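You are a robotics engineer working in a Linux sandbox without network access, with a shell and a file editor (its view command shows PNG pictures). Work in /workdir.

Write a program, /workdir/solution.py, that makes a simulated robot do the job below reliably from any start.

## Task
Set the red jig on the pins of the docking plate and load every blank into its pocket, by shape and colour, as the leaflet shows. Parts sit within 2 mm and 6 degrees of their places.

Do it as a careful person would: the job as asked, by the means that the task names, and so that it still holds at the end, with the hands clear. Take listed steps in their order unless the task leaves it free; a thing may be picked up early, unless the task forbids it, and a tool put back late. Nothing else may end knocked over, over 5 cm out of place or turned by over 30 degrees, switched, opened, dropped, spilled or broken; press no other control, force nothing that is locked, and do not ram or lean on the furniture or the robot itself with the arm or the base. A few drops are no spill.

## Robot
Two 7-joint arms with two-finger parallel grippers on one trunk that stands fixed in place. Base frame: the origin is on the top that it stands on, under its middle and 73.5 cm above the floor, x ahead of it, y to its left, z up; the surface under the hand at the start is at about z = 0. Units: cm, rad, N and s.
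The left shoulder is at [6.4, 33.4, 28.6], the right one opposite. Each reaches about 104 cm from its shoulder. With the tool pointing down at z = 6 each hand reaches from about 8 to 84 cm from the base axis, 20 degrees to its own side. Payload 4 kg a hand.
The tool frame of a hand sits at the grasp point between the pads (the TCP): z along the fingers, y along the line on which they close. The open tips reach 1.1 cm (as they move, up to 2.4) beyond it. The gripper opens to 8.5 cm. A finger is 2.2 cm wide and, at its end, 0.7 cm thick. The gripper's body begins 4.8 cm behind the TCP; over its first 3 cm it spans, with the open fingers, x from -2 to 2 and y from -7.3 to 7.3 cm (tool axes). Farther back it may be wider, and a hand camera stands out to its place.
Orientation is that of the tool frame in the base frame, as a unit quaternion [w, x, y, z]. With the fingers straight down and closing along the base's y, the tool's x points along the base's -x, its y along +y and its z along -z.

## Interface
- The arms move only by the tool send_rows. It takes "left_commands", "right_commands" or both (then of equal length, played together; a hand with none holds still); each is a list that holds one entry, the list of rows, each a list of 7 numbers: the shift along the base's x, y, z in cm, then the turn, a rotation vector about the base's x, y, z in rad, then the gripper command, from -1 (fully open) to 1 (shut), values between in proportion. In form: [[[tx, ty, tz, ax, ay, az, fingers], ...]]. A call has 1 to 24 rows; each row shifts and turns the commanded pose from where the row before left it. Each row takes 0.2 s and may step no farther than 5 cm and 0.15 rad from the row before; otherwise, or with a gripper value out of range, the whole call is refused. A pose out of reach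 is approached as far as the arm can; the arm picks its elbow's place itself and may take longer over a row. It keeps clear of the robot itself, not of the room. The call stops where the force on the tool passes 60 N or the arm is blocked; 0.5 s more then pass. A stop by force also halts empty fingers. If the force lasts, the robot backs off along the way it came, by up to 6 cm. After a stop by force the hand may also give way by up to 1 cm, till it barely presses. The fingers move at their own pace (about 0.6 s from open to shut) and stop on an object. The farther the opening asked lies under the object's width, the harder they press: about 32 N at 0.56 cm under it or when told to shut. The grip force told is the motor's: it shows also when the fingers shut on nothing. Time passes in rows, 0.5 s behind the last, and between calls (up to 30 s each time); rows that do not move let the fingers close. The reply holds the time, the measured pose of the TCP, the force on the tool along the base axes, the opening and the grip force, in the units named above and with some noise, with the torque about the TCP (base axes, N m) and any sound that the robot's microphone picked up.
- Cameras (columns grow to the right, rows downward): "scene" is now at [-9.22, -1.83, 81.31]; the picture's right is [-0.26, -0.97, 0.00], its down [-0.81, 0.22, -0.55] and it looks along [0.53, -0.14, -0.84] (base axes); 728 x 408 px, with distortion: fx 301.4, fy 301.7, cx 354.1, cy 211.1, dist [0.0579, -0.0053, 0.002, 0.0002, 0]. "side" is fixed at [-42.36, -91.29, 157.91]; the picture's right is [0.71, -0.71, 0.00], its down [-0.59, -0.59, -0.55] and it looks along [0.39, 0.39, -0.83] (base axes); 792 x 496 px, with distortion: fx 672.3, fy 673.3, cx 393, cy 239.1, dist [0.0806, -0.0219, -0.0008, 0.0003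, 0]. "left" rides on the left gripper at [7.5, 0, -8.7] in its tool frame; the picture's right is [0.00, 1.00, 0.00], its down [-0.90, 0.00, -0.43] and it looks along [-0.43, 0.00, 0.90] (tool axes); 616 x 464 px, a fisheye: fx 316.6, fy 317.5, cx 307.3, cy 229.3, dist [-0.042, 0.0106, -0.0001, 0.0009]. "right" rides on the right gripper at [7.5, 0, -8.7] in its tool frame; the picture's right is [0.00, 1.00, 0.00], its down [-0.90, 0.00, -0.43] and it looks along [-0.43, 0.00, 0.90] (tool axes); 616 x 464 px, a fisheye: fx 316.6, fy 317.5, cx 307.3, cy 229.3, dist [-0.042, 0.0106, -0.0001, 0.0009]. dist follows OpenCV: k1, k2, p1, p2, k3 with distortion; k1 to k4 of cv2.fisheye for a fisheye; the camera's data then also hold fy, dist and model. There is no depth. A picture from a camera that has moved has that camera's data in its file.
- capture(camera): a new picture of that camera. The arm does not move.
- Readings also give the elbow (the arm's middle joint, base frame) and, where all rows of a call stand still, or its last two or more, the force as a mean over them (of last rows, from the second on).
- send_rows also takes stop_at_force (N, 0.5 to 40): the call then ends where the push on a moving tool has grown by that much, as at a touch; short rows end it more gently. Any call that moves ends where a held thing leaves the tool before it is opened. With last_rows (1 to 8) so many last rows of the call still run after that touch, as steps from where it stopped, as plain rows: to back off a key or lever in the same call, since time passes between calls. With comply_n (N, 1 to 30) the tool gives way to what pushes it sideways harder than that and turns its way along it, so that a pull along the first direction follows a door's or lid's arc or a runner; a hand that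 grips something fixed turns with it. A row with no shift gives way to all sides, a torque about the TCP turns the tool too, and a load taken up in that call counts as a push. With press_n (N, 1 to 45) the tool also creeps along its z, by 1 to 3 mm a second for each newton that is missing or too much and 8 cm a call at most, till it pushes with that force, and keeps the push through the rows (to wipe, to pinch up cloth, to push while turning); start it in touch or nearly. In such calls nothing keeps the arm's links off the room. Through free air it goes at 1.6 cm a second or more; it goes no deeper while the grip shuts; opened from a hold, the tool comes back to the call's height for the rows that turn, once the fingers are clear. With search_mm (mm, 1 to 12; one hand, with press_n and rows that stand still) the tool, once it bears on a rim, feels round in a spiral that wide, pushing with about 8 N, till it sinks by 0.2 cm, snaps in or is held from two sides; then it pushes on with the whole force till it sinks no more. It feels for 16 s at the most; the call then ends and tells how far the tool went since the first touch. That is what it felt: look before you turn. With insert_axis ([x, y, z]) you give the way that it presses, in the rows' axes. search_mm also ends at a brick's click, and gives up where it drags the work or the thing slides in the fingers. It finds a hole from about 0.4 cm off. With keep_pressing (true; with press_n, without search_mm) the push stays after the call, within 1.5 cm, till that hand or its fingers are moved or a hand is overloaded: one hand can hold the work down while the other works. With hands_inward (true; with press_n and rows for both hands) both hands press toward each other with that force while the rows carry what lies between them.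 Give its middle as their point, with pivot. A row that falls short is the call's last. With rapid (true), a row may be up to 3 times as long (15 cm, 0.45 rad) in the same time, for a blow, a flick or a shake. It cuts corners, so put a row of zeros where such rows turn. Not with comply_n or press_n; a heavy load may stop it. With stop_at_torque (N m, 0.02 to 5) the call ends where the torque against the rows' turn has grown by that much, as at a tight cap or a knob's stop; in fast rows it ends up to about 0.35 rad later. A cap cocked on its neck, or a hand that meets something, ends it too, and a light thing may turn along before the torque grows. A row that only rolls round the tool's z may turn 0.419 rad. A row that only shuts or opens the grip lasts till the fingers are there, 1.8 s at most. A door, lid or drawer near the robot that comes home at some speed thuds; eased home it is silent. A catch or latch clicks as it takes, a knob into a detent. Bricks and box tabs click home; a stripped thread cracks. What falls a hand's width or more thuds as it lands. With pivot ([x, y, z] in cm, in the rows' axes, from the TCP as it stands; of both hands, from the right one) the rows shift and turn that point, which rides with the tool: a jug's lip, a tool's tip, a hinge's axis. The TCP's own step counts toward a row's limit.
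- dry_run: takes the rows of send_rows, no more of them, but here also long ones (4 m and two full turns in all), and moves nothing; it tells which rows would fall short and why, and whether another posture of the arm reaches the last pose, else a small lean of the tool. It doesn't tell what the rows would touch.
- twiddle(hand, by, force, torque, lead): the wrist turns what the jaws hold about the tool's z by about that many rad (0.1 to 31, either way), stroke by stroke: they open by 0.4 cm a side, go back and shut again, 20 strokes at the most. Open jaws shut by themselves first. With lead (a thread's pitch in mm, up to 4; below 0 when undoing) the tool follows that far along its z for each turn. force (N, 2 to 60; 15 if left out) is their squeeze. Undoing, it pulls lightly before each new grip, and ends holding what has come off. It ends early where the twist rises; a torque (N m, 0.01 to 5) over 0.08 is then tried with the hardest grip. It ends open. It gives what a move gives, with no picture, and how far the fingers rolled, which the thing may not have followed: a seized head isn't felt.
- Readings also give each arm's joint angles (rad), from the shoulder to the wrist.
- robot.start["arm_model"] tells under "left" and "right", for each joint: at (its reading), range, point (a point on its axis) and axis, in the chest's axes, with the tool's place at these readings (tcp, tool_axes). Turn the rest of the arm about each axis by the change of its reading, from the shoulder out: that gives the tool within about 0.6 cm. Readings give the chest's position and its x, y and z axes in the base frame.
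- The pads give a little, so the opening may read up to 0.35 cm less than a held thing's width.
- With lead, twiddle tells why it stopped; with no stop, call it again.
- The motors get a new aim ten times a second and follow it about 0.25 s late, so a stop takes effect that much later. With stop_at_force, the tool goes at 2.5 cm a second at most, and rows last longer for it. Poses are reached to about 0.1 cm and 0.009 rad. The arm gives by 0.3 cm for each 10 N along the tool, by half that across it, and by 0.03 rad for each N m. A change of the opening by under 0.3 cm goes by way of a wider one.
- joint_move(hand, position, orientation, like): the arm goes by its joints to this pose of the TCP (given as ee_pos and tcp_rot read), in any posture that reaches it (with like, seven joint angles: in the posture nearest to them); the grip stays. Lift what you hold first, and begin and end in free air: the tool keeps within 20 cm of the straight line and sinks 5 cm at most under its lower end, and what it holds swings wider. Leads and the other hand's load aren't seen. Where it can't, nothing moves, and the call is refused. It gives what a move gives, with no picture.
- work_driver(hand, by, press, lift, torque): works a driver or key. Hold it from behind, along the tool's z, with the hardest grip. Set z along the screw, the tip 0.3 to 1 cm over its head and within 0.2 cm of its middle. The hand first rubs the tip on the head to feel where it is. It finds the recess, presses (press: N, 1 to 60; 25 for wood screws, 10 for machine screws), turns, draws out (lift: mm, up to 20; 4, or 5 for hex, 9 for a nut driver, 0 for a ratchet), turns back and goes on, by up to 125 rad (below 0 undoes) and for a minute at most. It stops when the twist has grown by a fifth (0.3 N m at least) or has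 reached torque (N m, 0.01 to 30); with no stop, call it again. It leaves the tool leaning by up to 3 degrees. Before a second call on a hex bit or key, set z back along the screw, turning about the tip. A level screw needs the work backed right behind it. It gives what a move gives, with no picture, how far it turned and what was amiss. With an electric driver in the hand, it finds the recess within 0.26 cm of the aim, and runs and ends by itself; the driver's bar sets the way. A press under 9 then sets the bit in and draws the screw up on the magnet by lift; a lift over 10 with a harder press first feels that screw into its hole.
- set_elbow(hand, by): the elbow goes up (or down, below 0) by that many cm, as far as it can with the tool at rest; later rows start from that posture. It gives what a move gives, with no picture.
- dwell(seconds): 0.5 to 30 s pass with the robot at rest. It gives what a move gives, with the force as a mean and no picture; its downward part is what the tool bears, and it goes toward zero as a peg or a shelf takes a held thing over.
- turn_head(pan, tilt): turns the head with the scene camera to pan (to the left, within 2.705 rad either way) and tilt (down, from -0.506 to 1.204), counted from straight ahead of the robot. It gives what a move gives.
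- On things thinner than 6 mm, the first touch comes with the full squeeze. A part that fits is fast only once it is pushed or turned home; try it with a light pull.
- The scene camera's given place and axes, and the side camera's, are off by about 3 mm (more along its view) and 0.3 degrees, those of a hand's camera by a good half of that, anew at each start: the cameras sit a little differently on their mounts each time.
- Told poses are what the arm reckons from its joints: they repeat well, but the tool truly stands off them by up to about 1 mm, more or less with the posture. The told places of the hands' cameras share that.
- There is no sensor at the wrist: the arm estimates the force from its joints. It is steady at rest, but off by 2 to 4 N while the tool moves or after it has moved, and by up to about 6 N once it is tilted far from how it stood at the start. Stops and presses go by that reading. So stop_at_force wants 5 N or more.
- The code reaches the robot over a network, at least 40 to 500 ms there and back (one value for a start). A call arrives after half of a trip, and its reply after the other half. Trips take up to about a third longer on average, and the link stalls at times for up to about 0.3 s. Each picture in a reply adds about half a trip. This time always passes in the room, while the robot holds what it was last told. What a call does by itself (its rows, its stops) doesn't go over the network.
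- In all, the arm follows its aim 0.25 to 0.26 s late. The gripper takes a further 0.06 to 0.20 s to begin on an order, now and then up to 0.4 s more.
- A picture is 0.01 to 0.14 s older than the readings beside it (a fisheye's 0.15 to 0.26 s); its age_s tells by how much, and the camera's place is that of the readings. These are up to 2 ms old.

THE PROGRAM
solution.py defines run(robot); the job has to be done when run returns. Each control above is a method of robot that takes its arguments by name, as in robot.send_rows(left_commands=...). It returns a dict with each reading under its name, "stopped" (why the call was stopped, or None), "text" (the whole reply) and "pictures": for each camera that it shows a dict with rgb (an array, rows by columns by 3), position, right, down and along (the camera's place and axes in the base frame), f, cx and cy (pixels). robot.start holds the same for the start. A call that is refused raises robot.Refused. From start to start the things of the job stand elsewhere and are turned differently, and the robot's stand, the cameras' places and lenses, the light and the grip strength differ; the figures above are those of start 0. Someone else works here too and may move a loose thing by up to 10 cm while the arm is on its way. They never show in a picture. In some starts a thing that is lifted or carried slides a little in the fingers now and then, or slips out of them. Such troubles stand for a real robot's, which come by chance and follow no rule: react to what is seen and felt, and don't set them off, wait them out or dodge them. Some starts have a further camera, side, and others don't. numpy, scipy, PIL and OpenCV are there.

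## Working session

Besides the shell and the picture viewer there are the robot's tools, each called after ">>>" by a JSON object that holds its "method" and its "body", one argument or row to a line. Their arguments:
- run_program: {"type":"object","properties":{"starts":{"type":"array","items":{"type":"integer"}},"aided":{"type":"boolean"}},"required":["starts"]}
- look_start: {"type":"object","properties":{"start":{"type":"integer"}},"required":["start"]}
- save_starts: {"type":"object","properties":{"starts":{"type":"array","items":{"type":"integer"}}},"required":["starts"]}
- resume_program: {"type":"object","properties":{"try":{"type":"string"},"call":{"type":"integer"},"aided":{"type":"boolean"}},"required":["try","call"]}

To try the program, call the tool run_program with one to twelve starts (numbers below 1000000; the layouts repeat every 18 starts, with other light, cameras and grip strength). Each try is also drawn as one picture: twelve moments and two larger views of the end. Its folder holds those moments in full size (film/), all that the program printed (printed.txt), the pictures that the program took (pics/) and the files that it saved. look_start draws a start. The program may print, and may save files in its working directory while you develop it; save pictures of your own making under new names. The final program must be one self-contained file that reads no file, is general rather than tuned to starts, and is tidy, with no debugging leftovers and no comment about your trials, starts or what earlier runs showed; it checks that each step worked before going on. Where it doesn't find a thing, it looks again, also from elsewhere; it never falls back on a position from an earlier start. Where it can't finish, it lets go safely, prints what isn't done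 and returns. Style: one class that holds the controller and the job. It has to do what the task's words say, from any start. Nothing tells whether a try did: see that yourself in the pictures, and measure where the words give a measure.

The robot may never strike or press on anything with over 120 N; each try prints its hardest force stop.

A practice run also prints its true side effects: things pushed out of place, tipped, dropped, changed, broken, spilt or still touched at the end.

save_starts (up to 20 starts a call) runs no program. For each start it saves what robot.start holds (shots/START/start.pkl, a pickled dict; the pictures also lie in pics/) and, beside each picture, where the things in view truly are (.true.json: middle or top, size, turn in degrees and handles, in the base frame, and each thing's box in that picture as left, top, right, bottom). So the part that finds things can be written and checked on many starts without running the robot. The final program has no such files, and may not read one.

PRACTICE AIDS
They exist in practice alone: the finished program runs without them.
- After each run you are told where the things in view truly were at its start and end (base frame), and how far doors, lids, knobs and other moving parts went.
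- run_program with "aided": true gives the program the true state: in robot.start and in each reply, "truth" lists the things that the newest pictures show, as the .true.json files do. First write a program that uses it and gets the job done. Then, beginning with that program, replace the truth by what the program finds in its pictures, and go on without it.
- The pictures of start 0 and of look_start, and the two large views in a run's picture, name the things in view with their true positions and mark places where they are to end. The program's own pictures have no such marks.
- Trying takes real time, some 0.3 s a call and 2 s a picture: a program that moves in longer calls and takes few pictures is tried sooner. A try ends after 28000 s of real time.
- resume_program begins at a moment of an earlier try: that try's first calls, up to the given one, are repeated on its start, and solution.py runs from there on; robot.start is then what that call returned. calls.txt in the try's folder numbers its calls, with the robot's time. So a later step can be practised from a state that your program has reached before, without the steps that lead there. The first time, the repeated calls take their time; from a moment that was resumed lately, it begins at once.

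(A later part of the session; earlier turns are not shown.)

```bash
cd /workdir && grep -v "^  \[" runs/007_start0/printed.txt | cut -c1-260 | head -150
```

```text
FIXTURES [ 36.63 -12.99   0.8   -1.57   0.     0.  ] [ 49.13 -10.89   0.    -1.61   0.     0.  ]
CALIB left [ 0.2192  0.0037 -0.1837 -0.0012 -0.0005 -0.0012] [29.271 18.407  1.     5.129  0.     0.   ] TRUE-est [ 0.03 -0.01  0.  ] yaw 0.1 tilt 0
PLATE [ 36.108 -14.127   0.8    -1.576   0.      0.   ] [ 48.63 -12.15   0.    -1.62   0.     0.  ]
PLAN ('jig', 'left', 0.8, 1.8, array([29.27, 18.41,  1.48, -1.15,  0.  ,  0.  ]), array([ 36.11, -14.13,   2.28,  -1.58,   0.  ,   0.  ]), 'TRUE-est [ 0.03 -0.01  0.  ] yaw 0.1 tilt 0')
PLAN ('jig', 'left', -0.2, 1.8, array([29.28, 18.42,  1.47, -1.15, -0.  , -0.  ]), array([ 36.11, -14.13,   2.28,  -1.58,   0.  ,   0.  ]), 'TRUE-est [ 0.02 -0.02  0.  ] yaw 0.1 tilt 0')
AIM jig [-0.044  0.01   0.435  0.002 -0.003  0.003] TRUE-est [ 0.02 -0.01  0.  ] yaw 0.4 tilt 1
LOWER 0.04 [-0.07  0.11]
CALIB right [ 0.1432  0.0404 -0.0091 -0.0005  0.0008 -0.0005] [ 35.999 -13.969   1.8     4.712   0.      0.   ] TRUE-est [ 0.   -0.03  0.  ] yaw 0.1 tilt 0
PLAN None
numpy/_core/_methods.py:134: RuntimeWarning: overflow encountered in reduce
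  ret = umr_sum(arr, axis, dtype, out, keepdims, where=where)
MAP gold(30,-32)0.94 black(17,-42)0.87 beech(39,-42)0.92 beech(32,-37)0.90 yellow(18,-34)0.90 beech(11,-55)0.90 gold(31,-44)0.91 white(60,-39)0.93 blue(51,-40)0.85 white(34,-52)0.59 black(27,-55)0.63 white(16,-29)0.52 blue(45,-51)0.66 white(65,-32)0.47 white(5
PLAN ('white', 'right', 1.9, 2.6, array([ 34.43, -51.92,   0.7 ,   2.38,   0.  ,   0.  ]), array([44.21, -5.28,  1.9 , -1.57,  0.  ,  0.  ]), 'TRUE-est [ 0.07 -0.08  0.  ] yaw 0.6 tilt 0')
MAP black(27,-55)0.74 yellow(21,-65)0.85 beech(39,-42)0.84 blue(45,-51)0.84 white(34,-52)0.95 blue(51,-40)0.79 gold(30,-32)0.94 black(17,-42)0.87 beech(32,-37)0.90 yellow(18,-34)0.90 beech(11,-55)0.90 gold(31,-44)0.91 white(60,-39)0.93 white(16,-29)0.52 white(
PLAN ('white', 'right', 0.6, 2.6, array([ 34.4 , -52.03,   0.7 ,   2.39,   0.  ,   0.  ]), array([44.21, -5.28,  1.9 , -1.57,  0.  ,  0.  ]), 'TRUE-est [0.1  0.03 0.  ] yaw 0.0 tilt 0')
AIM 0 white jig [-0.037 -0.005  0.     0.   ] 193 0.81 blank [-0.096 -0.087 -0.001  0.007] 69 0.93 TRUE-est [-0.07  0.06 -0.  ] yaw 0.8 tilt 0
LOWER -0.02 [ 0.02 -0.02]
SEAT 0 white True 1.00 60 d 0.07 a 0.005 TRUE-est [-0.01 -0.02 -0.  ] yaw 0.1 tilt 0
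PLAN ('white', 'right', 7.7, 2.6, array([ 15.63, -28.84,   1.24,  -3.1 ,   0.  ,  -0.52]), array([ 44.2 , -10.43,   2.44,   1.57,   0.  ,  -0.52]), 'TRUE-est [-0.57  0.61  0.  ] yaw -92.1 tilt 0')
MAP yellow(18,-34)0.81 black(17,-42)0.75 white(16,-28)0.79 black(27,-55)0.74 yellow(21,-65)0.85 beech(39,-42)0.84 blue(45,-51)0.84 blue(51,-40)0.79 gold(30,-32)0.94 beech(32,-37)0.90 beech(11,-55)0.90 gold(31,-44)0.91 white(60,-39)0.93 white(65,-32)0.47 white(
PLAN ('white', 'right', 8.5, 2.6, array([ 15.74, -28.95,   1.47,  -1.58,   0.  ,  -0.78]), array([ 44.2 , -11.83,   2.67,  -1.57,   0.  ,  -0.78]), 'TRUE-est [-0.05 -0.    0.  ] yaw 0.6 tilt 0')
MAP yellow(18,-34)0.81 black(17,-42)0.75 black(27,-55)0.74 yellow(21,-65)0.85 beech(39,-42)0.84 blue(45,-51)0.84 blue(51,-40)0.79 gold(30,-32)0.94 beech(32,-37)0.90 beech(11,-55)0.90 gold(31,-44)0.91 white(60,-39)0.93 white(65,-32)0.47 white(56,-33)0.46
PLAN ('white', 'right', 6.7, 2.6, array([ 60.33, -38.98,   1.24,   0.67,   0.  ,  -0.52]), array([ 44.2 , -11.72,   2.44,  -1.57,  -0.  ,  -0.52]), 'TRUE-est [-0.02 -0.02  0.  ] yaw -0.5 tilt 0')
MAP blue(51,-40)0.73 white(60,-39)0.84 white(64,-33)0.48 yellow(18,-34)0.81 black(17,-42)0.75 black(27,-55)0.74 yellow(21,-65)0.85 beech(39,-42)0.84 blue(45,-51)0.84 gold(30,-32)0.94 beech(32,-37)0.90 beech(11,-55)0.90 gold(31,-44)0.91
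PLAN ('white', 'right', 4.6, 2.6, array([ 60.1 , -39.11,   1.07,   0.66,   0.  ,  -0.35]), array([ 44.2 , -11.56,   2.27,  -1.57,   0.  ,  -0.35]), 'TRUE-est [0.08 0.01 0.  ] yaw 0.1 tilt 0')
AIM 1 white jig [ 0.002  0.028  0.    -0.   ] 352 0.97 blank [ 0.135 -0.084  0.    -0.001] 65 0.93 TRUE-est [-0.08 -0.16 -0.04] yaw 0.3 tilt 0
LOWER 0.01 [0.04 0.  ]
SEAT 1 white True 1.00 60 d 0.13 a 0.002 TRUE-est [ 0.1  -0.02 -0.  ] yaw 0.1 tilt 0
PLAN None
MAP black(17,-42)0.75 black(27,-55)0.74 yellow(21,-65)0.85 gold(31,-44)0.91 beech(11,-55)0.89 white(44,-64)0.92 blue(45,-51)0.84 blue(51,-40)0.73 beech(39,-42)0.84 white(64,-33)0.48 yellow(18,-34)0.81 gold(30,-32)0.94 beech(32,-37)0.90
PLAN ('white', 'right', 2.7, 2.6, array([ 44.36, -64.08,   0.7 ,  -1.32,   0.  ,   0.  ]), array([ 44.2 , -16.88,   1.9 ,   1.57,   0.  ,   0.  ]), 'TRUE-est [ 0.04 -0.02  0.  ] yaw -0.1 tilt 0')
MAP white(46,-58)0.89 yellow(24,-64)0.48 black(17,-42)0.75 black(27,-55)0.74 yellow(21,-65)0.85 gold(31,-44)0.91 beech(11,-55)0.89 blue(45,-51)0.84 blue(51,-40)0.73 beech(39,-42)0.84 white(64,-33)0.48 yellow(18,-34)0.81 gold(30,-32)0.94 beech(32,-37)0.90
PLAN ('white', 'right', 2.6, 2.6, array([ 45.55, -57.71,   0.7 ,  -1.33,   0.  ,   0.  ]), array([ 44.2 , -16.88,   1.9 ,   1.57,   0.  ,   0.  ]), 'TRUE-est [0.05 0.01 0.  ] yaw 0.1 tilt 0')
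MAP black(27,-55)0.74 blue(45,-51)0.87 white(46,-58)0.93 yellow(21,-65)0.85 yellow(24,-64)0.48 black(17,-42)0.75 gold(31,-44)0.91 beech(11,-55)0.89 blue(51,-40)0.73 beech(39,-42)0.84 white(64,-33)0.48 yellow(18,-34)0.81 gold(30,-32)0.94 beech(32,-37)0.90
PLAN ('white', 'right', 1.6, 2.6, array([ 45.59, -57.73,   0.7 ,  -1.33,   0.  ,   0.  ]), array([ 44.2 , -16.88,   1.9 ,   1.57,   0.  ,   0.  ]), 'TRUE-est [0.01 0.03 0.  ] yaw 0.2 tilt 0')
AIM 2 white jig [-0.022 -0.     0.     0.   ] 284 0.88 blank [ 0.06   0.018  0.    -0.001] 61 0.87 TRUE-est [-0.08  0.04 -0.05] yaw 0.7 tilt 0
LOWER 0.01 [ 0.02 -0.02]
SEAT 2 white True 0.98 59 d 0.15 a 0.011 TRUE-est [-0.1  -0.12 -0.  ] yaw 0.1 tilt 0
PLAN None
MAP gold(31,-44)0.91 gold(30,-32)0.94 beech(39,-42)0.84 beech(32,-37)0.90 black(17,-42)0.75 yellow(18,-34)0.81 blue(45,-51)0.87 blue(51,-40)0.73 white(16,-28)0.81 black(28,-54)0.62 white(66,-32)0.46 yellow(21,-65)0.85 yellow(24,-64)0.48 beech(11,-55)0.89
PLAN ('white', 'right', 10.7, 2.6, array([ 15.84, -29.05,   1.72,  -1.59,   0.  ,  -0.78]), array([ 44.19, -21.93,   2.92,   1.57,   0.  ,  -0.78]), 'TRUE-est [-0.15  0.1   0.  ] yaw 1.1 tilt 0')
MAP gold(31,-44)0.91 gold(30,-32)0.94 beech(39,-42)0.84 beech(32,-37)0.90 black(17,-42)0.75 yellow(18,-34)0.81 blue(45,-51)0.87 blue(51,-40)0.73 black(28,-54)0.62 white(66,-32)0.46 yellow(21,-65)0.85 yellow(24,-64)0.48 beech(11,-55)0.89
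PLAN None
MAP black(27,-55)0.85 gold(31,-44)0.91 yellow(21,-65)0.85 beech(39,-42)0.84 blue(45,-51)0.87 beech(11,-55)0.89 gold(30,-32)0.94 beech(32,-37)0.90 black(17,-42)0.75 yellow(18,-34)0.81 blue(51,-40)0.73 white(66,-32)0.46 yellow(24,-64)0.48
PLAN None
MAP black(17,-42)0.75 beech(32,-37)0.90 yellow(18,-34)0.81 black(27,-55)0.85 gold(31,-44)0.91 white(16,-28)0.94 beech(11,-55)0.89 yellow(21,-65)0.85 beech(39,-41)0.60 gold(30,-32)0.69 white(-8,-22)0.52 white(-6,-33)0.47 blue(45,-51)0.87 blue(51,-40)0.73 white(
PLAN ('white', 'right', 10.3, 2.6, array([ 15.69, -28.84,   1.72,  -1.56,   0.  ,  -0.78]), array([ 44.19, -21.93,   2.92,   1.57,   0.  ,  -0.78]), 'TRUE-est [ 0.01 -0.11  0.  ] yaw -0.4 tilt 0')
MAP black(17,-42)0.75 beech(32,-37)0.90 yellow(18,-34)0.81 black(27,-55)0.85 gold(31,-44)0.91 beech(11,-55)0.89 yellow(21,-65)0.85 beech(39,-41)0.60 gold(30,-32)0.69 white(-8,-22)0.52 white(-6,-33)0.47 blue(45,-51)0.87 blue(51,-40)0.73 white(66,-32)0.46 yellow
PLAN ('white', 'right', 4.9, 2.6, array([ -7.73, -21.95,   1.07,   0.01,   0.  ,  -0.35]), array([ 44.19, -23.16,   2.27,  -1.57,  -0.  ,  -0.35]), 'TRUE-est [23.91 -6.24  0.  ] yaw 89.5 tilt 0')
MAP black(17,-42)0.75 beech(32,-37)0.90 yellow(18,-34)0.81 black(27,-55)0.85 gold(31,-44)0.91 beech(11,-55)0.89 yellow(21,-65)0.85 beech(39,-41)0.60 gold(30,-32)0.69 blue(45,-51)0.87 blue(51,-40)0.73 white(66,-32)0.46 yellow(24,-64)0.48
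PLAN None
MAP black(17,-42)0.75 black(27,-55)0.84 beech(11,-55)0.93 yellow(18,-34)0.81 white(16,-28)0.89 gold(30,-32)0.69 white(16,-14)0.47 yellow(21,-65)0.85 beech(32,-37)0.90 gold(31,-44)0.91 beech(39,-41)0.60 blue(45,-51)0.87 blue(51,-40)0.73 white(66,-32)0.46 yellow
PLAN ('white', 'left', 13.6, 2.6, array([ 15.55, -29.09,   1.24,   1.57,   0.  ,   0.52]), None, 'TRUE-est [0.15 0.24 0.  ] yaw -0.2 tilt 0')
MAP yellow(18,-34)0.90 gold(31,-44)0.91 gold(30,-32)0.87 black(16,-42)0.79 beech(32,-37)0.90 white(16,-28)0.97 beech(39,-41)0.60 white(-7,-27)0.49 black(27,-55)0.84 beech(11,-55)0.93 white(16,-14)0.47 yellow(21,-65)0.85 blue(45,-51)0.87 blue(51,-40)0.73 white(
PLAN ('white', 'left', 11.3, 2.6, array([ 15.66, -28.81,   1.24,   1.57,   0.  ,   0.52]), None, 'TRUE-est [ 0.04 -0.03  0.  ] yaw -0.1 tilt 0')
LOWER 0.48 [-0.02 -0.09]
PLAN ('white', 'left', 7.2, 2.6, array([18.15, -7.03,  0.7 , -3.14,  0.  ,  0.  ]), array([ 44.19, -22.68,   1.9 ,  -1.57,   0.  ,   0.  ]), 'TRUE-est [ -2.45 -21.17   0.  ] yaw -90.1 tilt 0')
MAP white(18,-7)0.87 yellow(18,-34)0.90 gold(31,-44)0.91 gold(30,-32)0.87 black(16,-42)0.79 beech(32,-37)0.90 beech(39,-41)0.60 white(-7,-27)0.49 black(27,-55)0.84 beech(11,-55)0.93 white(16,-14)0.47 yellow(21,-65)0.85 blue(45,-51)0.87 blue(51,-40)0.73 white(6
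PLAN ('white', 'left', 5.9, 2.6, array([18.18, -7.05,  0.7 , -3.14,  0.  ,  0.  ]), array([ 44.19, -22.68,   1.9 ,  -1.57,   0.  ,   0.  ]), 'TRUE-est [0.02 0.05 0.  ] yaw -0.1 tilt 0')
MAP white(18,-7)0.88 gold(19,-32)0.45 gold(31,-44)0.91 gold(30,-32)0.87 black(16,-42)0.79 beech(32,-37)0.90 beech(39,-41)0.60 white(-7,-27)0.49 black(27,-55)0.84 beech(11,-55)0.93 white(16,-14)0.47 yellow(21,-65)0.85 blue(45,-51)0.87 blue(51,-40)0.73 white(66,
PLAN ('white', 'left', 5.9, 2.6, array([18.22, -7.03,  0.7 , -3.14,  0.  ,  0.  ]), array([ 44.19, -22.68,   1.9 ,  -1.57,   0.  ,   0.  ]), 'TRUE-est [-0.02  0.03  0.  ] yaw -0.1 tilt 0')
MAP white(18,-7)0.91 gold(19,-32)0.45 gold(31,-44)0.91 gold(30,-32)0.87 black(16,-42)0.79 beech(32,-37)0.90 beech(39,-41)0.60 white(-7,-27)0.49 black(27,-55)0.84 beech(11,-55)0.93 white(16,-14)0.47 yellow(21,-65)0.85 blue(45,-51)0.87 blue(51,-40)0.73 white(66,
PLAN ('white', 'left', 5.9, 2.6, array([18.12, -7.02,  0.7 ,  3.13,  0.  ,  0.  ]), array([ 44.19, -22.68,   1.9 ,  -1.57,   0.  ,   0.  ]), 'TRUE-est [ 0.08  0.02 -0.  ] yaw 0.4 tilt 0')
MAP white(18,-7)0.91 gold(19,-32)0.45 gold(31,-44)0.91 gold(30,-32)0.87 black(16,-42)0.79 beech(32,-37)0.90 beech(39,-41)0.60 white(-7,-27)0.49 black(27,-55)0.84 beech(11,-55)0.93 white(16,-14)0.47 yellow(21,-65)0.85 blue(45,-51)0.87 blue(51,-40)0.73 white(66,
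PLAN ('white', 'left', 5.9, 2.6, array([18.19, -7.03,  0.7 ,  3.14,  0.  ,  0.  ]), array([ 44.19, -22.68,   1.9 ,  -1.57,   0.  ,   0.  ]), 'TRUE-est [0.01 0.03 0.  ] yaw 0.2 tilt 0')
MAP white(18,-7)0.87 gold(19,-32)0.45 gold(31,-44)0.91 gold(30,-32)0.87 black(16,-42)0.79 beech(32,-37)0.90 beech(39,-41)0.60 white(-7,-27)0.49 black(27,-55)0.84 beech(11,-55)0.93 white(16,-14)0.47 yellow(21,-65)0.85 blue(45,-51)0.87 blue(51,-40)0.73 white(66,
PLAN ('white', 'left', 5.9, 2.6, array([18.22, -7.05,  0.7 ,  3.14,  0.  ,  0.  ]), array([ 44.19, -22.68,   1.9 ,  -1.57,   0.  ,   0.  ]), 'TRUE-est [-0.02  0.05  0.  ] yaw 0.0 tilt 0')
MAP white(18,-7)0.91 gold(19,-32)0.52 gold(31,-44)0.91 gold(30,-32)0.87 black(16,-42)0.79 beech(32,-37)0.90 beech(39,-41)0.60 white(-7,-27)0.49 black(27,-55)0.84 beech(11,-55)0.93 white(16,-14)0.47 yellow(21,-65)0.85 blue(45,-51)0.87 blue(51,-40)0.73 white(66,
PLAN ('white', 'left', 5.9, 2.6, array([18.18, -7.07,  0.7 ,  3.14,  0.  ,  0.  ]), array([ 44.19, -22.68,   1.9 ,  -1.57,   0.  ,   0.  ]), 'TRUE-est [ 0.02  0.07 -0.  ] yaw 0.4 tilt 0')
MAP white(18,-7)0.91 gold(19,-32)0.52 gold(31,-44)0.91 gold(30,-32)0.87 black(16,-42)0.79 beech(32,-37)0.90 beech(39,-41)0.60 white(-7,-27)0.49 black(27,-55)0.84 beech(11,-55)0.93 white(16,-14)0.47 yellow(21,-65)0.85 blue(45,-51)0.87 blue(51,-40)0.73 white(66,
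PLAN ('white', 'left', 5.9, 2.6, array([18.11, -7.09,  0.7 ,  3.14,  0.  ,  0.  ]), array([ 44.19, -22.68,   1.9 ,  -1.57,   0.  ,   0.  ]), 'TRUE-est [0.09 0.09 0.  ] yaw 0.2 tilt 0')
MAP white(18,-7)0.92 yellow(19,-32)0.47 gold(31,-44)0.91 gold(30,-32)0.87 black(16,-42)0.79 beech(32,-37)0.90 beech(39,-41)0.60 white(-7,-27)0.49 black(27,-55)0.84 beech(11,-55)0.93 white(16,-14)0.47 yellow(21,-65)0.85 blue(45,-51)0.87 blue(51,-40)0.73 white(6
PLAN ('white', 'left', 5.9, 2.6, array([18.15, -7.06,  0.7 , -3.13,  0.  ,  0.  ]), array([ 44.19, -22.68,   1.9 ,  -1.57,   0.  ,   0.  ]), 'TRUE-est [ 0.05  0.06 -0.  ] yaw -0.4 tilt 0')
MAP white(18,-7)0.92 yellow(19,-32)0.47 gold(31,-44)0.91 gold(30,-32)0.87 black(16,-42)0.79 beech(32,-37)0.90 beech(39,-41)0.60 white(-7,-27)0.49 black(27,-55)0.84 beech(11,-55)0.93 white(16,-14)0.47 yellow(21,-65)0.85 blue(45,-51)0.87 blue(51,-40)0.73 white(6
PLAN ('white', 'left', 5.9, 2.6, array([18.18, -7.04,  0.7 ,  3.14,  0.  ,  0.  ]), array([ 44.19, -22.68,   1.9 ,  -1.57,   0.  ,   0.  ]), 'TRUE-est [0.02 0.04 0.  ] yaw 0.0 tilt 0')
MAP white(18,-7)0.88 yellow(19,-32)0.47 gold(31,-44)0.91 gold(30,-32)0.87 black(16,-42)0.79 beech(32,-37)0.90 beech(39,-41)0.60 white(-7,-27)0.49 black(27,-55)0.84 beech(11,-55)0.93 white(16,-14)0.47 yellow(21,-65)0.85 blue(45,-51)0.87 blue(51,-40)0.73 white(6
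PLAN ('white', 'left', 5.9, 2.6, array([18.15, -7.05,  0.7 ,  3.14,  0.  ,  0.  ]), array([ 44.19, -22.68,   1.9 ,  -1.57,   0.  ,   0.  ]), 'TRUE-est [0.05 0.05 0.  ] yaw 0.2 tilt 0')
MAP white(18,-7)0.86 yellow(19,-32)0.47 gold(31,-44)0.91 gold(30,-32)0.87 black(16,-42)0.79 beech(32,-37)0.90 beech(39,-41)0.60 white(-7,-27)0.49 black(27,-55)0.84 beech(11,-55)0.93 white(16,-14)0.47 yellow(21,-65)0.85 blue(45,-51)0.87 blue(51,-40)0.73 white(6
PLAN ('white', 'left', 5.9, 2.6, array([18.21, -7.05,  0.7 , -3.14,  0.  ,  0.  ]), array([ 44.19, -22.68,   1.9 ,  -1.57,   0.  ,   0.  ]), 'TRUE-est [-0.01  0.05 -0.  ] yaw -0.2 tilt 0')
MAP white(18,-7)0.91 yellow(19,-32)0.47 gold(31,-44)0.91 gold(30,-32)0.87 black(16,-42)0.79 beech(32,-37)0.90 beech(39,-41)0.60 white(-7,-27)0.49 black(27,-55)0.84 beech(11,-55)0.93 white(16,-14)0.47 yellow(21,-65)0.85 blue(45,-51)0.87 blue(51,-40)0.73 white(6
PLAN ('white', 'left', 5.9, 2.6, array([18.18, -7.04,  0.7 ,  3.14,  0.  ,  0.  ]), array([ 44.19, -22.68,   1.9 ,  -1.57,   0.  ,   0.  ]), 'TRUE-est [0.02 0.04 0.  ] yaw 0.2 tilt 0')
MAP white(18,-7)0.91 yellow(19,-32)0.47 gold(31,-44)0.91 gold(30,-32)0.87 black(16,-42)0.79 beech(32,-37)0.90 beech(39,-41)0.60 white(-7,-27)0.49 black(27,-55)0.84 beech(11,-55)0.93 white(16,-14)0.47 yellow(21,-65)0.85 blue(45,-51)0.87 blue(51,-40)0.73 white(6
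PLAN ('white', 'left', 5.9, 2.6, array([18.13, -7.05,  0.7 , -3.14,  0.  ,  0.  ]), array([ 44.19, -22.68,   1.9 ,  -1.57,   0.  ,   0.  ]), 'TRUE-est [ 0.07  0.05 -0.  ] yaw -0.0 tilt 0')
MAP white(18,-7)0.92 yellow(19,-32)0.47 gold(31,-44)0.91 gold(30,-32)0.87 black(16,-42)0.79 beech(32,-37)0.90 beech(39,-41)0.60 white(-7,-27)0.49 black(27,-55)0.84 beech(11,-55)0.93 white(16,-14)0.47 yellow(21,-65)0.85 blue(45,-51)0.87 blue(51,-40)0.73 white(6
PLAN ('white', 'left', 5.9, 2.6, array([18.17, -7.06,  0.7 , -3.14,  0.  ,  0.  ]), array([ 44.19, -22.68,   1.9 ,  -1.57,   0.  ,   0.  ]), 'TRUE-est [0.03 0.06 0.  ] yaw -0.2 tilt 0')
MAP white(18,-7)0.91 yellow(19,-32)0.47 gold(31,-44)0.91 gold(30,-32)0.87 black(16,-42)0.79 beech(32,-37)0.90 beech(39,-41)0.60 white(-7,-27)0.49 black(27,-55)0.84 beech(11,-55)0.93 white(16,-14)0.47 yellow(21,-65)0.85 blue(45,-51)0.87 blue(51,-40)0.73 white(6
PLAN ('white', 'left', 5.9, 2.6, array([18.16, -7.05,  0.7 ,  3.14,  0.  ,  0.  ]), array([ 44.19, -22.68,   1.9 ,  -1.57,   0.  ,   0.  ]), 'TRUE-est [ 0.04  0.05 -0.  ] yaw 0.1 tilt 0')
MAP white(18,-7)0.92 yellow(19,-32)0.47 gold(31,-44)0.91 gold(30,-32)0.87 black(16,-42)0.79 beech(32,-37)0.90 beech(39,-41)0.60 white(-7,-27)0.49 black(27,-55)0.84 beech(11,-55)0.93 white(16,-14)0.47 yellow(21,-65)0.85 blue(45,-51)0.87 blue(51,-40)0.73 white(6
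PLAN ('white', 'left', 5.9, 2.6, array([18.2 , -7.05,  0.7 , -3.14,  0.  ,  0.  ]), array([ 44.19, -22.68,   1.9 ,  -1.57,   0.  ,   0.  ]), 'TRUE-est [ 0.    0.05 -0.  ] yaw -0.0 tilt 0')
MAP white(18,-7)0.89 yellow(19,-32)0.47 gold(31,-44)0.91 gold(30,-32)0.87 black(16,-42)0.79 beech(32,-37)0.90 beech(39,-41)0.60 white(-7,-27)0.49 black(27,-55)0.84 beech(11,-55)0.93 white(16,-14)0.47 yellow(21,-65)0.85 blue(45,-51)0.87 blue(51,-40)0.73 white(6
PLAN ('white', 'left', 5.9, 2.6, array([18.19, -7.04,  0.7 ,  3.14,  0.  ,  0.  ]), array([ 44.19, -22.68,   1.9 ,  -1.57,   0.  ,   0.  ]), 'TRUE-est [0.01 0.04 0.  ] yaw 0.3 tilt 0')
MAP white(18,-7)0.89 yellow(19,-32)0.47 gold(31,-44)0.91 gold(30,-32)0.87 black(16,-42)0.79 beech(32,-37)0.90 beech(39,-41)0.60 white(-7,-27)0.49 black(27,-55)0.84 beech(11,-55)0.93 white(16,-14)0.47 yellow(21,-65)0.85 blue(45,-51)0.87 blue(51,-40)0.73 white(6
PLAN ('white', 'left', 5.9, 2.6, array([18.2 , -7.03,  0.7 ,  3.14,  0.  ,  0.  ]), array([ 44.19, -22.68,   1.9 ,  -1.57,   0.  ,   0.  ]), 'TRUE-est [0.   0.03 0.  ] yaw 0.3 tilt 0')
MAP white(18,-7)0.91 yellow(19,-32)0.47 gold(31,-44)0.91 gold(30,-32)0.87 black(16,-42)0.79 beech(32,-37)0.90 beech(39,-41)0.60 white(-7,-27)0.49 black(27,-55)0.84 beech(11,-55)0.93 white(16,-14)0.47 yellow(21,-65)0.85 blue(45,-51)0.87 blue(51,-40)0.73 white(6
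PLAN ('white', 'left', 5.9, 2.6, array([18.18, -7.06,  0.7 , -3.14,  0.  ,  0.  ]), array([ 44.19, -22.68,   1.9 ,  -1.57,   0.  ,   0.  ]), 'TRUE-est [0.02 0.06 0.  ] yaw -0.1 tilt 0')
MAP white(18,-7)0.92 yellow(19,-32)0.47 gold(31,-44)0.91 gold(30,-32)0.87 black(16,-42)0.79 beech(32,-37)0.90 beech(39,-41)0.60 white(-7,-27)0.49 black(27,-55)0.84 beech(11,-55)0.93 white(16,-14)0.47 yellow(21,-65)0.85 blue(45,-51)0.87 blue(51,-40)0.73 white(6
PLAN ('white', 'left', 5.9, 2.6, array([18.17, -7.04,  0.7 ,  3.14,  0.  ,  0.  ]), array([ 44.19, -22.68,   1.9 ,  -1.57,   0.  ,   0.  ]), 'TRUE-est [0.03 0.04 0.  ] yaw 0.3 tilt 0')
MAP white(18,-7)0.91 yellow(19,-32)0.47 gold(31,-44)0.91 gold(30,-32)0.87 black(16,-42)0.79 beech(32,-37)0.90 beech(39,-41)0.60 white(-7,-27)0.49 black(27,-55)0.84 beech(11,-55)0.93 white(16,-14)0.47 yellow(21,-65)0.85 blue(45,-51)0.87 blue(51,-40)0.73 white(6
PLAN ('white', 'left', 5.9, 2.6, array([18.2 , -7.06,  0.7 ,  3.14,  0.  ,  0.  ]), array([ 44.19, -22.68,   1.9 ,  -1.57,   0.  ,   0.  ]), 'TRUE-est [ 0.    0.06 -0.  ] yaw 0.1 tilt 0')
MAP white(18,-7)0.88 yellow(19,-32)0.47 gold(31,-44)0.91 gold(30,-32)0.87 black(16,-42)0.79 beech(32,-37)0.90 beech(39,-41)0.60 white(-7,-27)0.49 black(27,-55)0.84 beech(11,-55)0.93 white(16,-14)0.47 yellow(21,-65)0.85 blue(45,-51)0.87 blue(51,-40)0.73 white(6
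PLAN ('white', 'left', 5.9, 2.6, array([18.19, -7.06,  0.7 ,  3.14,  0.  ,  0.  ]), array([ 44.19, -22.68,   1.9 ,  -1.57,   0.  ,   0.  ]), 'TRUE-est [0.01 0.06 0.  ] yaw 0.3 tilt 0')
MAP white(18,-7)0.92 yellow(19,-32)0.47 gold(31,-44)0.91 gold(30,-32)0.87 black(16,-42)0.79 beech(32,-37)0.90 beech(39,-41)0.60 white(-7,-27)0.49 black(27,-55)0.84 beech(11,-55)0.93 white(16,-14)0.47 yellow(21,-65)0.85 blue(45,-51)0.87 blue(51,-40)0.73 white(6
PLAN ('white', 'left', 5.9, 2.6, array([18.15, -7.06,  0.7 ,  3.13,  0.  ,  0.  ]), array([ 44.19, -22.68,   1.9 ,  -1.57,   0.  ,   0.  ]), 'TRUE-est [ 0.05  0.06 -0.  ] yaw 0.8 tilt 0')
MAP white(18,-7)0.93 yellow(19,-32)0.47 gold(31,-44)0.91 gold(30,-32)0.87 black(16,-42)0.79 beech(32,-37)0.90 beech(39,-41)0.60 white(-7,-27)0.49 black(27,-55)0.84 beech(11,-55)0.93 white(16,-14)0.47 yellow(21,-65)0.85 blue(45,-51)0.87 blue(51,-40)0.73 white(6
PLAN ('white', 'left', 5.9, 2.6, array([18.15, -7.07,  0.7 ,  3.14,  0.  ,  0.  ]), array([ 44.19, -22.68,   1.9 ,  -1.57,   0.  ,   0.  ]), 'TRUE-est [ 0.05  0.07 -0.  ] yaw 0.1 tilt 0')
MAP white(18,-7)0.89 yellow(19,-32)0.47 gold(31,-44)0.91 gold(30,-32)0.87 black(16,-42)0.79 beech(32,-37)0.90 beech(39,-41)0.60 white(-7,-27)0.49 black(27,-55)0.84 beech(11,-55)0.93 white(16,-14)0.47 yellow(21,-65)0.85 blue(45,-51)0.87 blue(51,-40)0.73 white(6
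PLAN ('white', 'left', 5.9, 2.6, array([18.16, -7.05,  0.7 ,  3.14,  0.  ,  0.  ]), array([ 44.19, -22.68,   1.9 ,  -1.57,   0.  ,   0.  ]), 'TRUE-est [ 0.04  0.05 -0.  ] yaw 0.4 tilt 0')
MAP white(18,-7)0.91 yellow(19,-32)0.47 gold(31,-44)0.91 gold(30,-32)0.87 black(16,-42)0.79 beech(32,-37)0.90 beech(39,-41)0.60 white(-7,-27)0.49 black(27,-55)0.84 beech(11,-55)0.93 white(16,-14)0.47 yellow(21,-65)0.85 blue(45,-51)0.87 blue(51,-40)0.73 white(6
PLAN ('white', 'left', 5.9, 2.6, array([18.16, -7.07,  0.7 ,  3.14,  0.  ,  0.  ]), array([ 44.19, -22.68,   1.9 ,  -1.57,   0.  ,   0.  ]), 'TRUE-est [0.04 0.07 0.  ] yaw 0.3 tilt 0')
MAP white(18,-7)0.92 yellow(19,-32)0.47 gold(31,-44)0.91 gold(30,-32)0.87 black(16,-42)0.79 beech(32,-37)0.90 beech(39,-41)0.60 white(-7,-27)0.49 black(27,-55)0.84 beech(11,-55)0.93 white(16,-14)0.47 yellow(21,-65)0.85 blue(45,-51)0.87 blue(51,-40)0.73 white(6
PLAN ('white', 'left', 5.9, 2.6, array([18.18, -7.05,  0.7 ,  3.14,  0.  ,  0.  ]), array([ 44.19, -22.68,   1.9 ,  -1.57,   0.  ,   0.  ]), 'TRUE-est [0.02 0.05 0.  ] yaw 0.2 tilt 0')
MAP white(18,-7)0.91 yellow(19,-32)0.47 gold(31,-44)0.91 gold(30,-32)0.87 black(16,-42)0.79 beech(32,-37)0.90 beech(39,-41)0.60 white(-7,-27)0.49 black(27,-55)0.84 beech(11,-55)0.93 white(16,-14)0.47 yellow(21,-65)0.85 blue(45,-51)0.87 blue(51,-40)0.73 white(6
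PLAN ('white', 'left', 5.9, 2.6, array([18.15, -7.1 ,  0.7 ,  3.13,  0.  ,  0.  ]), array([ 44.19, -22.68,   1.9 ,  -1.57,   0.  ,   0.  ]), 'TRUE-est [0.05 0.1  0.  ] yaw 0.4 tilt 0')
MAP white(18,-7)0.90 yellow(19,-32)0.47 gold(31,-44)0.91 gold(30,-32)0.87 black(16,-42)0.79 beech(32,-37)0.90 beech(39,-41)0.60 white(-7,-27)0.49 black(27,-55)0.84 beech(11,-55)0.93 white(16,-14)0.47 yellow(21,-65)0.85 blue(45,-51)0.87 blue(51,-40)0.73 white(6
PLAN ('white', 'left', 5.9, 2.6, array([18.19, -7.07,  0.7 ,  3.14,  0.  ,  0.  ]), array([ 44.19, -22.68,   1.9 ,  -1.57,   0.  ,   0.  ]), 'TRUE-est [0.01 0.07 0.  ] yaw 0.3 tilt 0')
MAP white(18,-7)0.92 yellow(19,-32)0.47 gold(31,-44)0.91 gold(30,-32)0.87 black(16,-42)0.79 beech(32,-37)0.90 beech(39,-41)0.60 white(-7,-27)0.49 black(27,-55)0.84 beech(11,-55)0.93 white(16,-14)0.47 yellow(21,-65)0.85 blue(45,-51)0.87 blue(51,-40)0.73 white(6
PLAN ('white', 'left', 5.9, 2.6, array([18.29, -7.02,  0.7 ,  3.14,  0.  ,  0.  ]), array([ 44.19, -22.68,   1.9 ,  -1.57,   0.  ,   0.  ]), 'TRUE-est [-0.09  0.02 -0.  ] yaw 0.3 tilt 0')
MAP white(18,-7)0.91 yellow(19,-32)0.47 gold(31,-44)0.91 gold(30,-32)0.87 black(16,-42)0.79 beech(32,-37)0.90 beech(39,-41)0.60 white(-7,-27)0.49 black(27,-55)0.84 beech(11,-55)0.93 white(16,-14)0.47 yellow(21,-65)0.85 blue(45,-51)0.87 blue(51,-40)0.73 white(6
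PLAN ('white', 'left', 5.9, 2.6, array([18.16, -7.06,  0.7 ,  3.14,  0.  ,  0.  ]), array([ 44.19, -22.68,   1.9 ,  -1.57,   0.  ,   0.  ]), 'TRUE-est [0.04 0.06 0.  ] yaw 0.2 tilt 0')
MAP white(18,-7)0.86 yellow(19,-32)0.47 gold(31,-44)0.91 gold(30,-32)0.87 black(16,-42)0.79 beech(32,-37)0.90 beech(39,-41)0.60 white(-7,-27)0.49 black(27,-55)0.84 beech(11,-55)0.93 white(16,-14)0.47 yellow(21,-65)0.85 blue(45,-51)0.87 blue(51,-40)0.73 white(6
PLAN ('white', 'left', 5.9, 2.6, array([18.19, -7.06,  0.7 ,  3.14,  0.  ,  0.  ]), array([ 44.19, -22.68,   1.9 ,  -1.57,   0.  ,   0.  ]), 'TRUE-est [0.01 0.06 0.  ] yaw 0.1 tilt 0')
MAP white(18,-7)0.92 yellow(19,-32)0.47 gold(31,-44)0.91 gold(30,-32)0.87 black(16,-42)0.79 beech(32,-37)0.90 beech(39,-41)0.60 white(-7,-27)0.49 black(27,-55)0.84 beech(11,-55)0.93 white(16,-14)0.47 yellow(21,-65)0.85 blue(45,-51)0.87 blue(51,-40)0.73 white(6
PLAN ('white', 'left', 5.9, 2.6, array([18.18, -7.06,  0.7 ,  3.14,  0.  ,  0.  ]), array([ 44.19, -22.68,   1.9 ,  -1.57,   0.  ,   0.  ]), 'TRUE-est [0.02 0.06 0.  ] yaw 0.3 tilt 0')
MAP white(18,-7)0.91 yellow(19,-32)0.47 gold(31,-44)0.91 gold(30,-32)0.87 black(16,-42)0.79 beech(32,-37)0.90 beech(39,-41)0.60 white(-7,-27)0.49 black(27,-55)0.84 beech(11,-55)0.93 white(16,-14)0.47 yellow(21,-65)0.85 blue(45,-51)0.87 blue(51,-40)0.73 white(6
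PLAN ('white', 'left', 5.9, 2.6, array([18.18, -7.09,  0.7 ,  3.14,  0.  ,  0.  ]), array([ 44.19, -22.68,   1.9 ,  -1.57,   0.  ,   0.  ]), 'TRUE-est [0.02 0.09 0.  ] yaw 0.1 tilt 0')
MAP white(18,-7)0.90 yellow(19,-32)0.47 gold(31,-44)0.91 gold(30,-32)0.87 black(16,-42)0.79 beech(32,-37)0.90 beech(39,-41)0.60 white(-7,-27)0.49 black(27,-55)0.84 beech(11,-55)0.93 white(16,-14)0.47 yellow(21,-65)0.85 blue(45,-51)0.87 blue(51,-40)0.73 white(6
PLAN ('white', 'left', 5.9, 2.6, array([18.19, -7.06,  0.7 ,  3.14,  0.  ,  0.  ]), array([ 44.19, -22.68,   1.9 ,  -1.57,   0.  ,   0.  ]), 'TRUE-est [0.01 0.06 0.  ] yaw 0.3 tilt 0')
MAP white(18,-7)0.90 yellow(19,-32)0.47 gold(31,-44)0.91 gold(30,-32)0.87 black(16,-42)0.79 beech(32,-37)0.90 beech(39,-41)0.60 white(-7,-27)0.49 black(27,-55)0.84 beech(11,-55)0.93 white(16,-14)0.47 yellow(21,-65)0.85 blue(45,-51)0.87 blue(51,-40)0.73 white(6
PLAN ('white', 'left', 5.9, 2.6, array([18.19, -7.06,  0.7 ,  3.14,  0.  ,  0.  ]), array([ 44.19, -22.68,   1.9 ,  -1.57,   0.  ,   0.  ]), 'TRUE-est [0.01 0.06 0.  ] yaw 0.3 tilt 0')
MAP white(18,-7)0.93 yellow(19,-32)0.47 gold(31,-44)0.91 gold(30,-32)0.87 black(16,-42)0.79 beech(32,-37)0.90 beech(39,-41)0.60 white(-7,-27)0.49 black(27,-55)0.84 beech(11,-55)0.93 white(16,-14)0.47 yellow(21,-65)0.85 blue(45,-51)0.87 blue(51,-40)0.73 white(6
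PLAN ('white', 'left', 5.9, 2.6, array([18.16, -7.1 ,  0.7 ,  3.14,  0.  ,  0.  ]), array([ 44.19, -22.68,   1.9 ,  -1.57,   0.  ,   0.  ]), 'TRUE-est [0.04 0.1  0.  ] yaw 0.1 tilt 0')
MAP white(18,-7)0.90 yellow(19,-32)0.47 gold(31,-44)0.91 gold(30,-32)0.87 black(16,-42)0.79 beech(32,-37)0.90 beech(39,-41)0.60 white(-7,-27)0.49 black(27,-55)0.84 beech(11,-55)0.93 white(16,-14)0.47 yellow(21,-65)0.85 blue(45,-51)0.87 blue(51,-40)0.73 white(6
PLAN ('white', 'left', 5.9, 2.6, array([18.18, -7.06,  0.7 ,  3.14,  0.  ,  0.  ]), array([ 44.19, -22.68,   1.9 ,  -1.57,   0.  ,   0.  ]), 'TRUE-est [0.02 0.06 0.  ] yaw 0.3 tilt 0')
MAP white(18,-7)0.91 yellow(19,-32)0.47 gold(31,-44)0.91 gold(30,-32)0.87 black(16,-42)0.79 beech(32,-37)0.90 beech(39,-41)0.60 white(-7,-27)0.49 black(27,-55)0.84 beech(11,-55)0.93 white(16,-14)0.47 yellow(21,-65)0.85 blue(45,-51)0.87 blue(51,-40)0.73 white(6
PLAN ('white', 'left', 5.9, 2.6, array([18.16, -7.04,  0.7 ,  3.14,  0.  ,  0.  ]), array([ 44.19, -22.68,   1.9 ,  -1.57,   0.  ,   0.  ]), 'TRUE-est [ 0.04  0.04 -0.  ] yaw 0.2 tilt 0')
MAP white(18,-7)0.91 yellow(19,-32)0.47 gold(31,-44)0.91 gold(30,-32)0.87 black(16,-42)0.79 beech(32,-37)0.90 beech(39,-41)0.60 white(-7,-27)0.49 black(27,-55)0.84 beech(11,-55)0.93 white(16,-14)0.47 yellow(21,-65)0.85 blue(45,-51)0.87 blue(51,-40)0.73 white(6
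Giving this up for now: no white piece that a hand can take was found.
PLAN None
MAP gold(30,-32)0.87 black(16,-42)0.79 yellow(18,-34)0.88 white(18,-7)0.91 white(-10,-36)0.52 gold(31,-44)0.91 beech(32,-37)0.90 beech(39,-41)0.60 white(-7,-27)0.49 black(27,-55)0.84 beech(11,-55)0.93 white(16,-14)0.47 yellow(21,-65)0.85 blue(45,-51)0.87 blue(
PLAN ('blue', 'right', 2.5, 2.8, array([ 51.21, -40.11,   0.68,   1.5 ,   0.  ,   0.  ]), array([39.61, -5.27,  1.88,  2.62,  0.  ,  0.  ]), 'TRUE-est [0.09 0.01 0.  ] yaw 0.1 tilt 0')
MAP gold(30,-32)0.87 beech(32,-37)0.90 beech(39,-42)0.89 gold(31,-44)0.91 blue(51,-40)0.87 blue(45,-51)0.87 black(16,-42)0.79 yellow(18,-34)0.88 white(18,-7)0.91 white(-10,-36)0.52 white(-7,-27)0.49 black(27,-55)0.84 beech(11,-55)0.93 white(16,-14)0.47 yellow(
PLAN ('blue', 'right', 1.1, 2.8, array([ 51.2 , -40.1 ,   0.68,   1.51,   0.  ,   0.  ]), array([39.61, -5.27,  1.88,  2.62,  0.  ,  0.  ]), 'TRUE-est [ 0.1 -0.  -0. ] yaw -0.5 tilt 0')
AIM 4 blue jig [-0.104 -0.012  0.    -0.001] 242 0.87 blank [ 0.035 -0.092  0.     0.   ] 53 0.75 TRUE-est [ 0.01 -0.02 -0.02] yaw -0.2 tilt 0
LOWER 0.05 [ 0.05 -0.  ]
SEAT 4 blue True 0.98 47 d 0.04 a 0.006 TRUE-est [-0.01 -0.03 -0.  ] yaw 0.1 tilt 0
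PLAN ('yellow', 'left', 10.9, 2.8, array([ 17.62, -34.19,   0.87,  -2.81,  -0.  ,  -0.17]), array([ 39.82, -10.95,   2.07,   0.52,   0.  ,  -0.17]), 'TRUE-est [ 0.24 -0.09  0.  ] yaw -1.0 tilt 0')
MAP yellow(18,-34)0.86 black(27,-55)0.78 gold(31,-44)0.84 black(16,-42)0.79 gold(30,-32)0.87 beech(32,-37)0.90 beech(39,-42)0.89 blue(45,-51)0.87 white(18,-7)0.91 white(-10,-36)0.52 white(-7,-27)0.49 beech(11,-55)0.93 white(16,-14)0.47 yellow(21,-65)0.85 white
PLAN ('yellow', 'left', 8.5, 2.8, array([ 17.86, -34.27,   0.87,  -2.82,   0.  ,  -0.17]), array([ 39.82, -10.95,   2.07,   0.52,   0.  ,  -0.17]), 'TRUE-est [ 0.01 -0.01  0.  ] yaw -0.1 tilt 0')
AIM 5 yellow jig [-0.079  0.007  0.    -0.003] 328 0.98 blank [-0.101 -0.012 -0.    -0.001] 51 0.71 TRUE-est [0.04 0.02 0.06] yaw 0.3 tilt 0
LOWER -0.01 [-0.04 -0.05]
```

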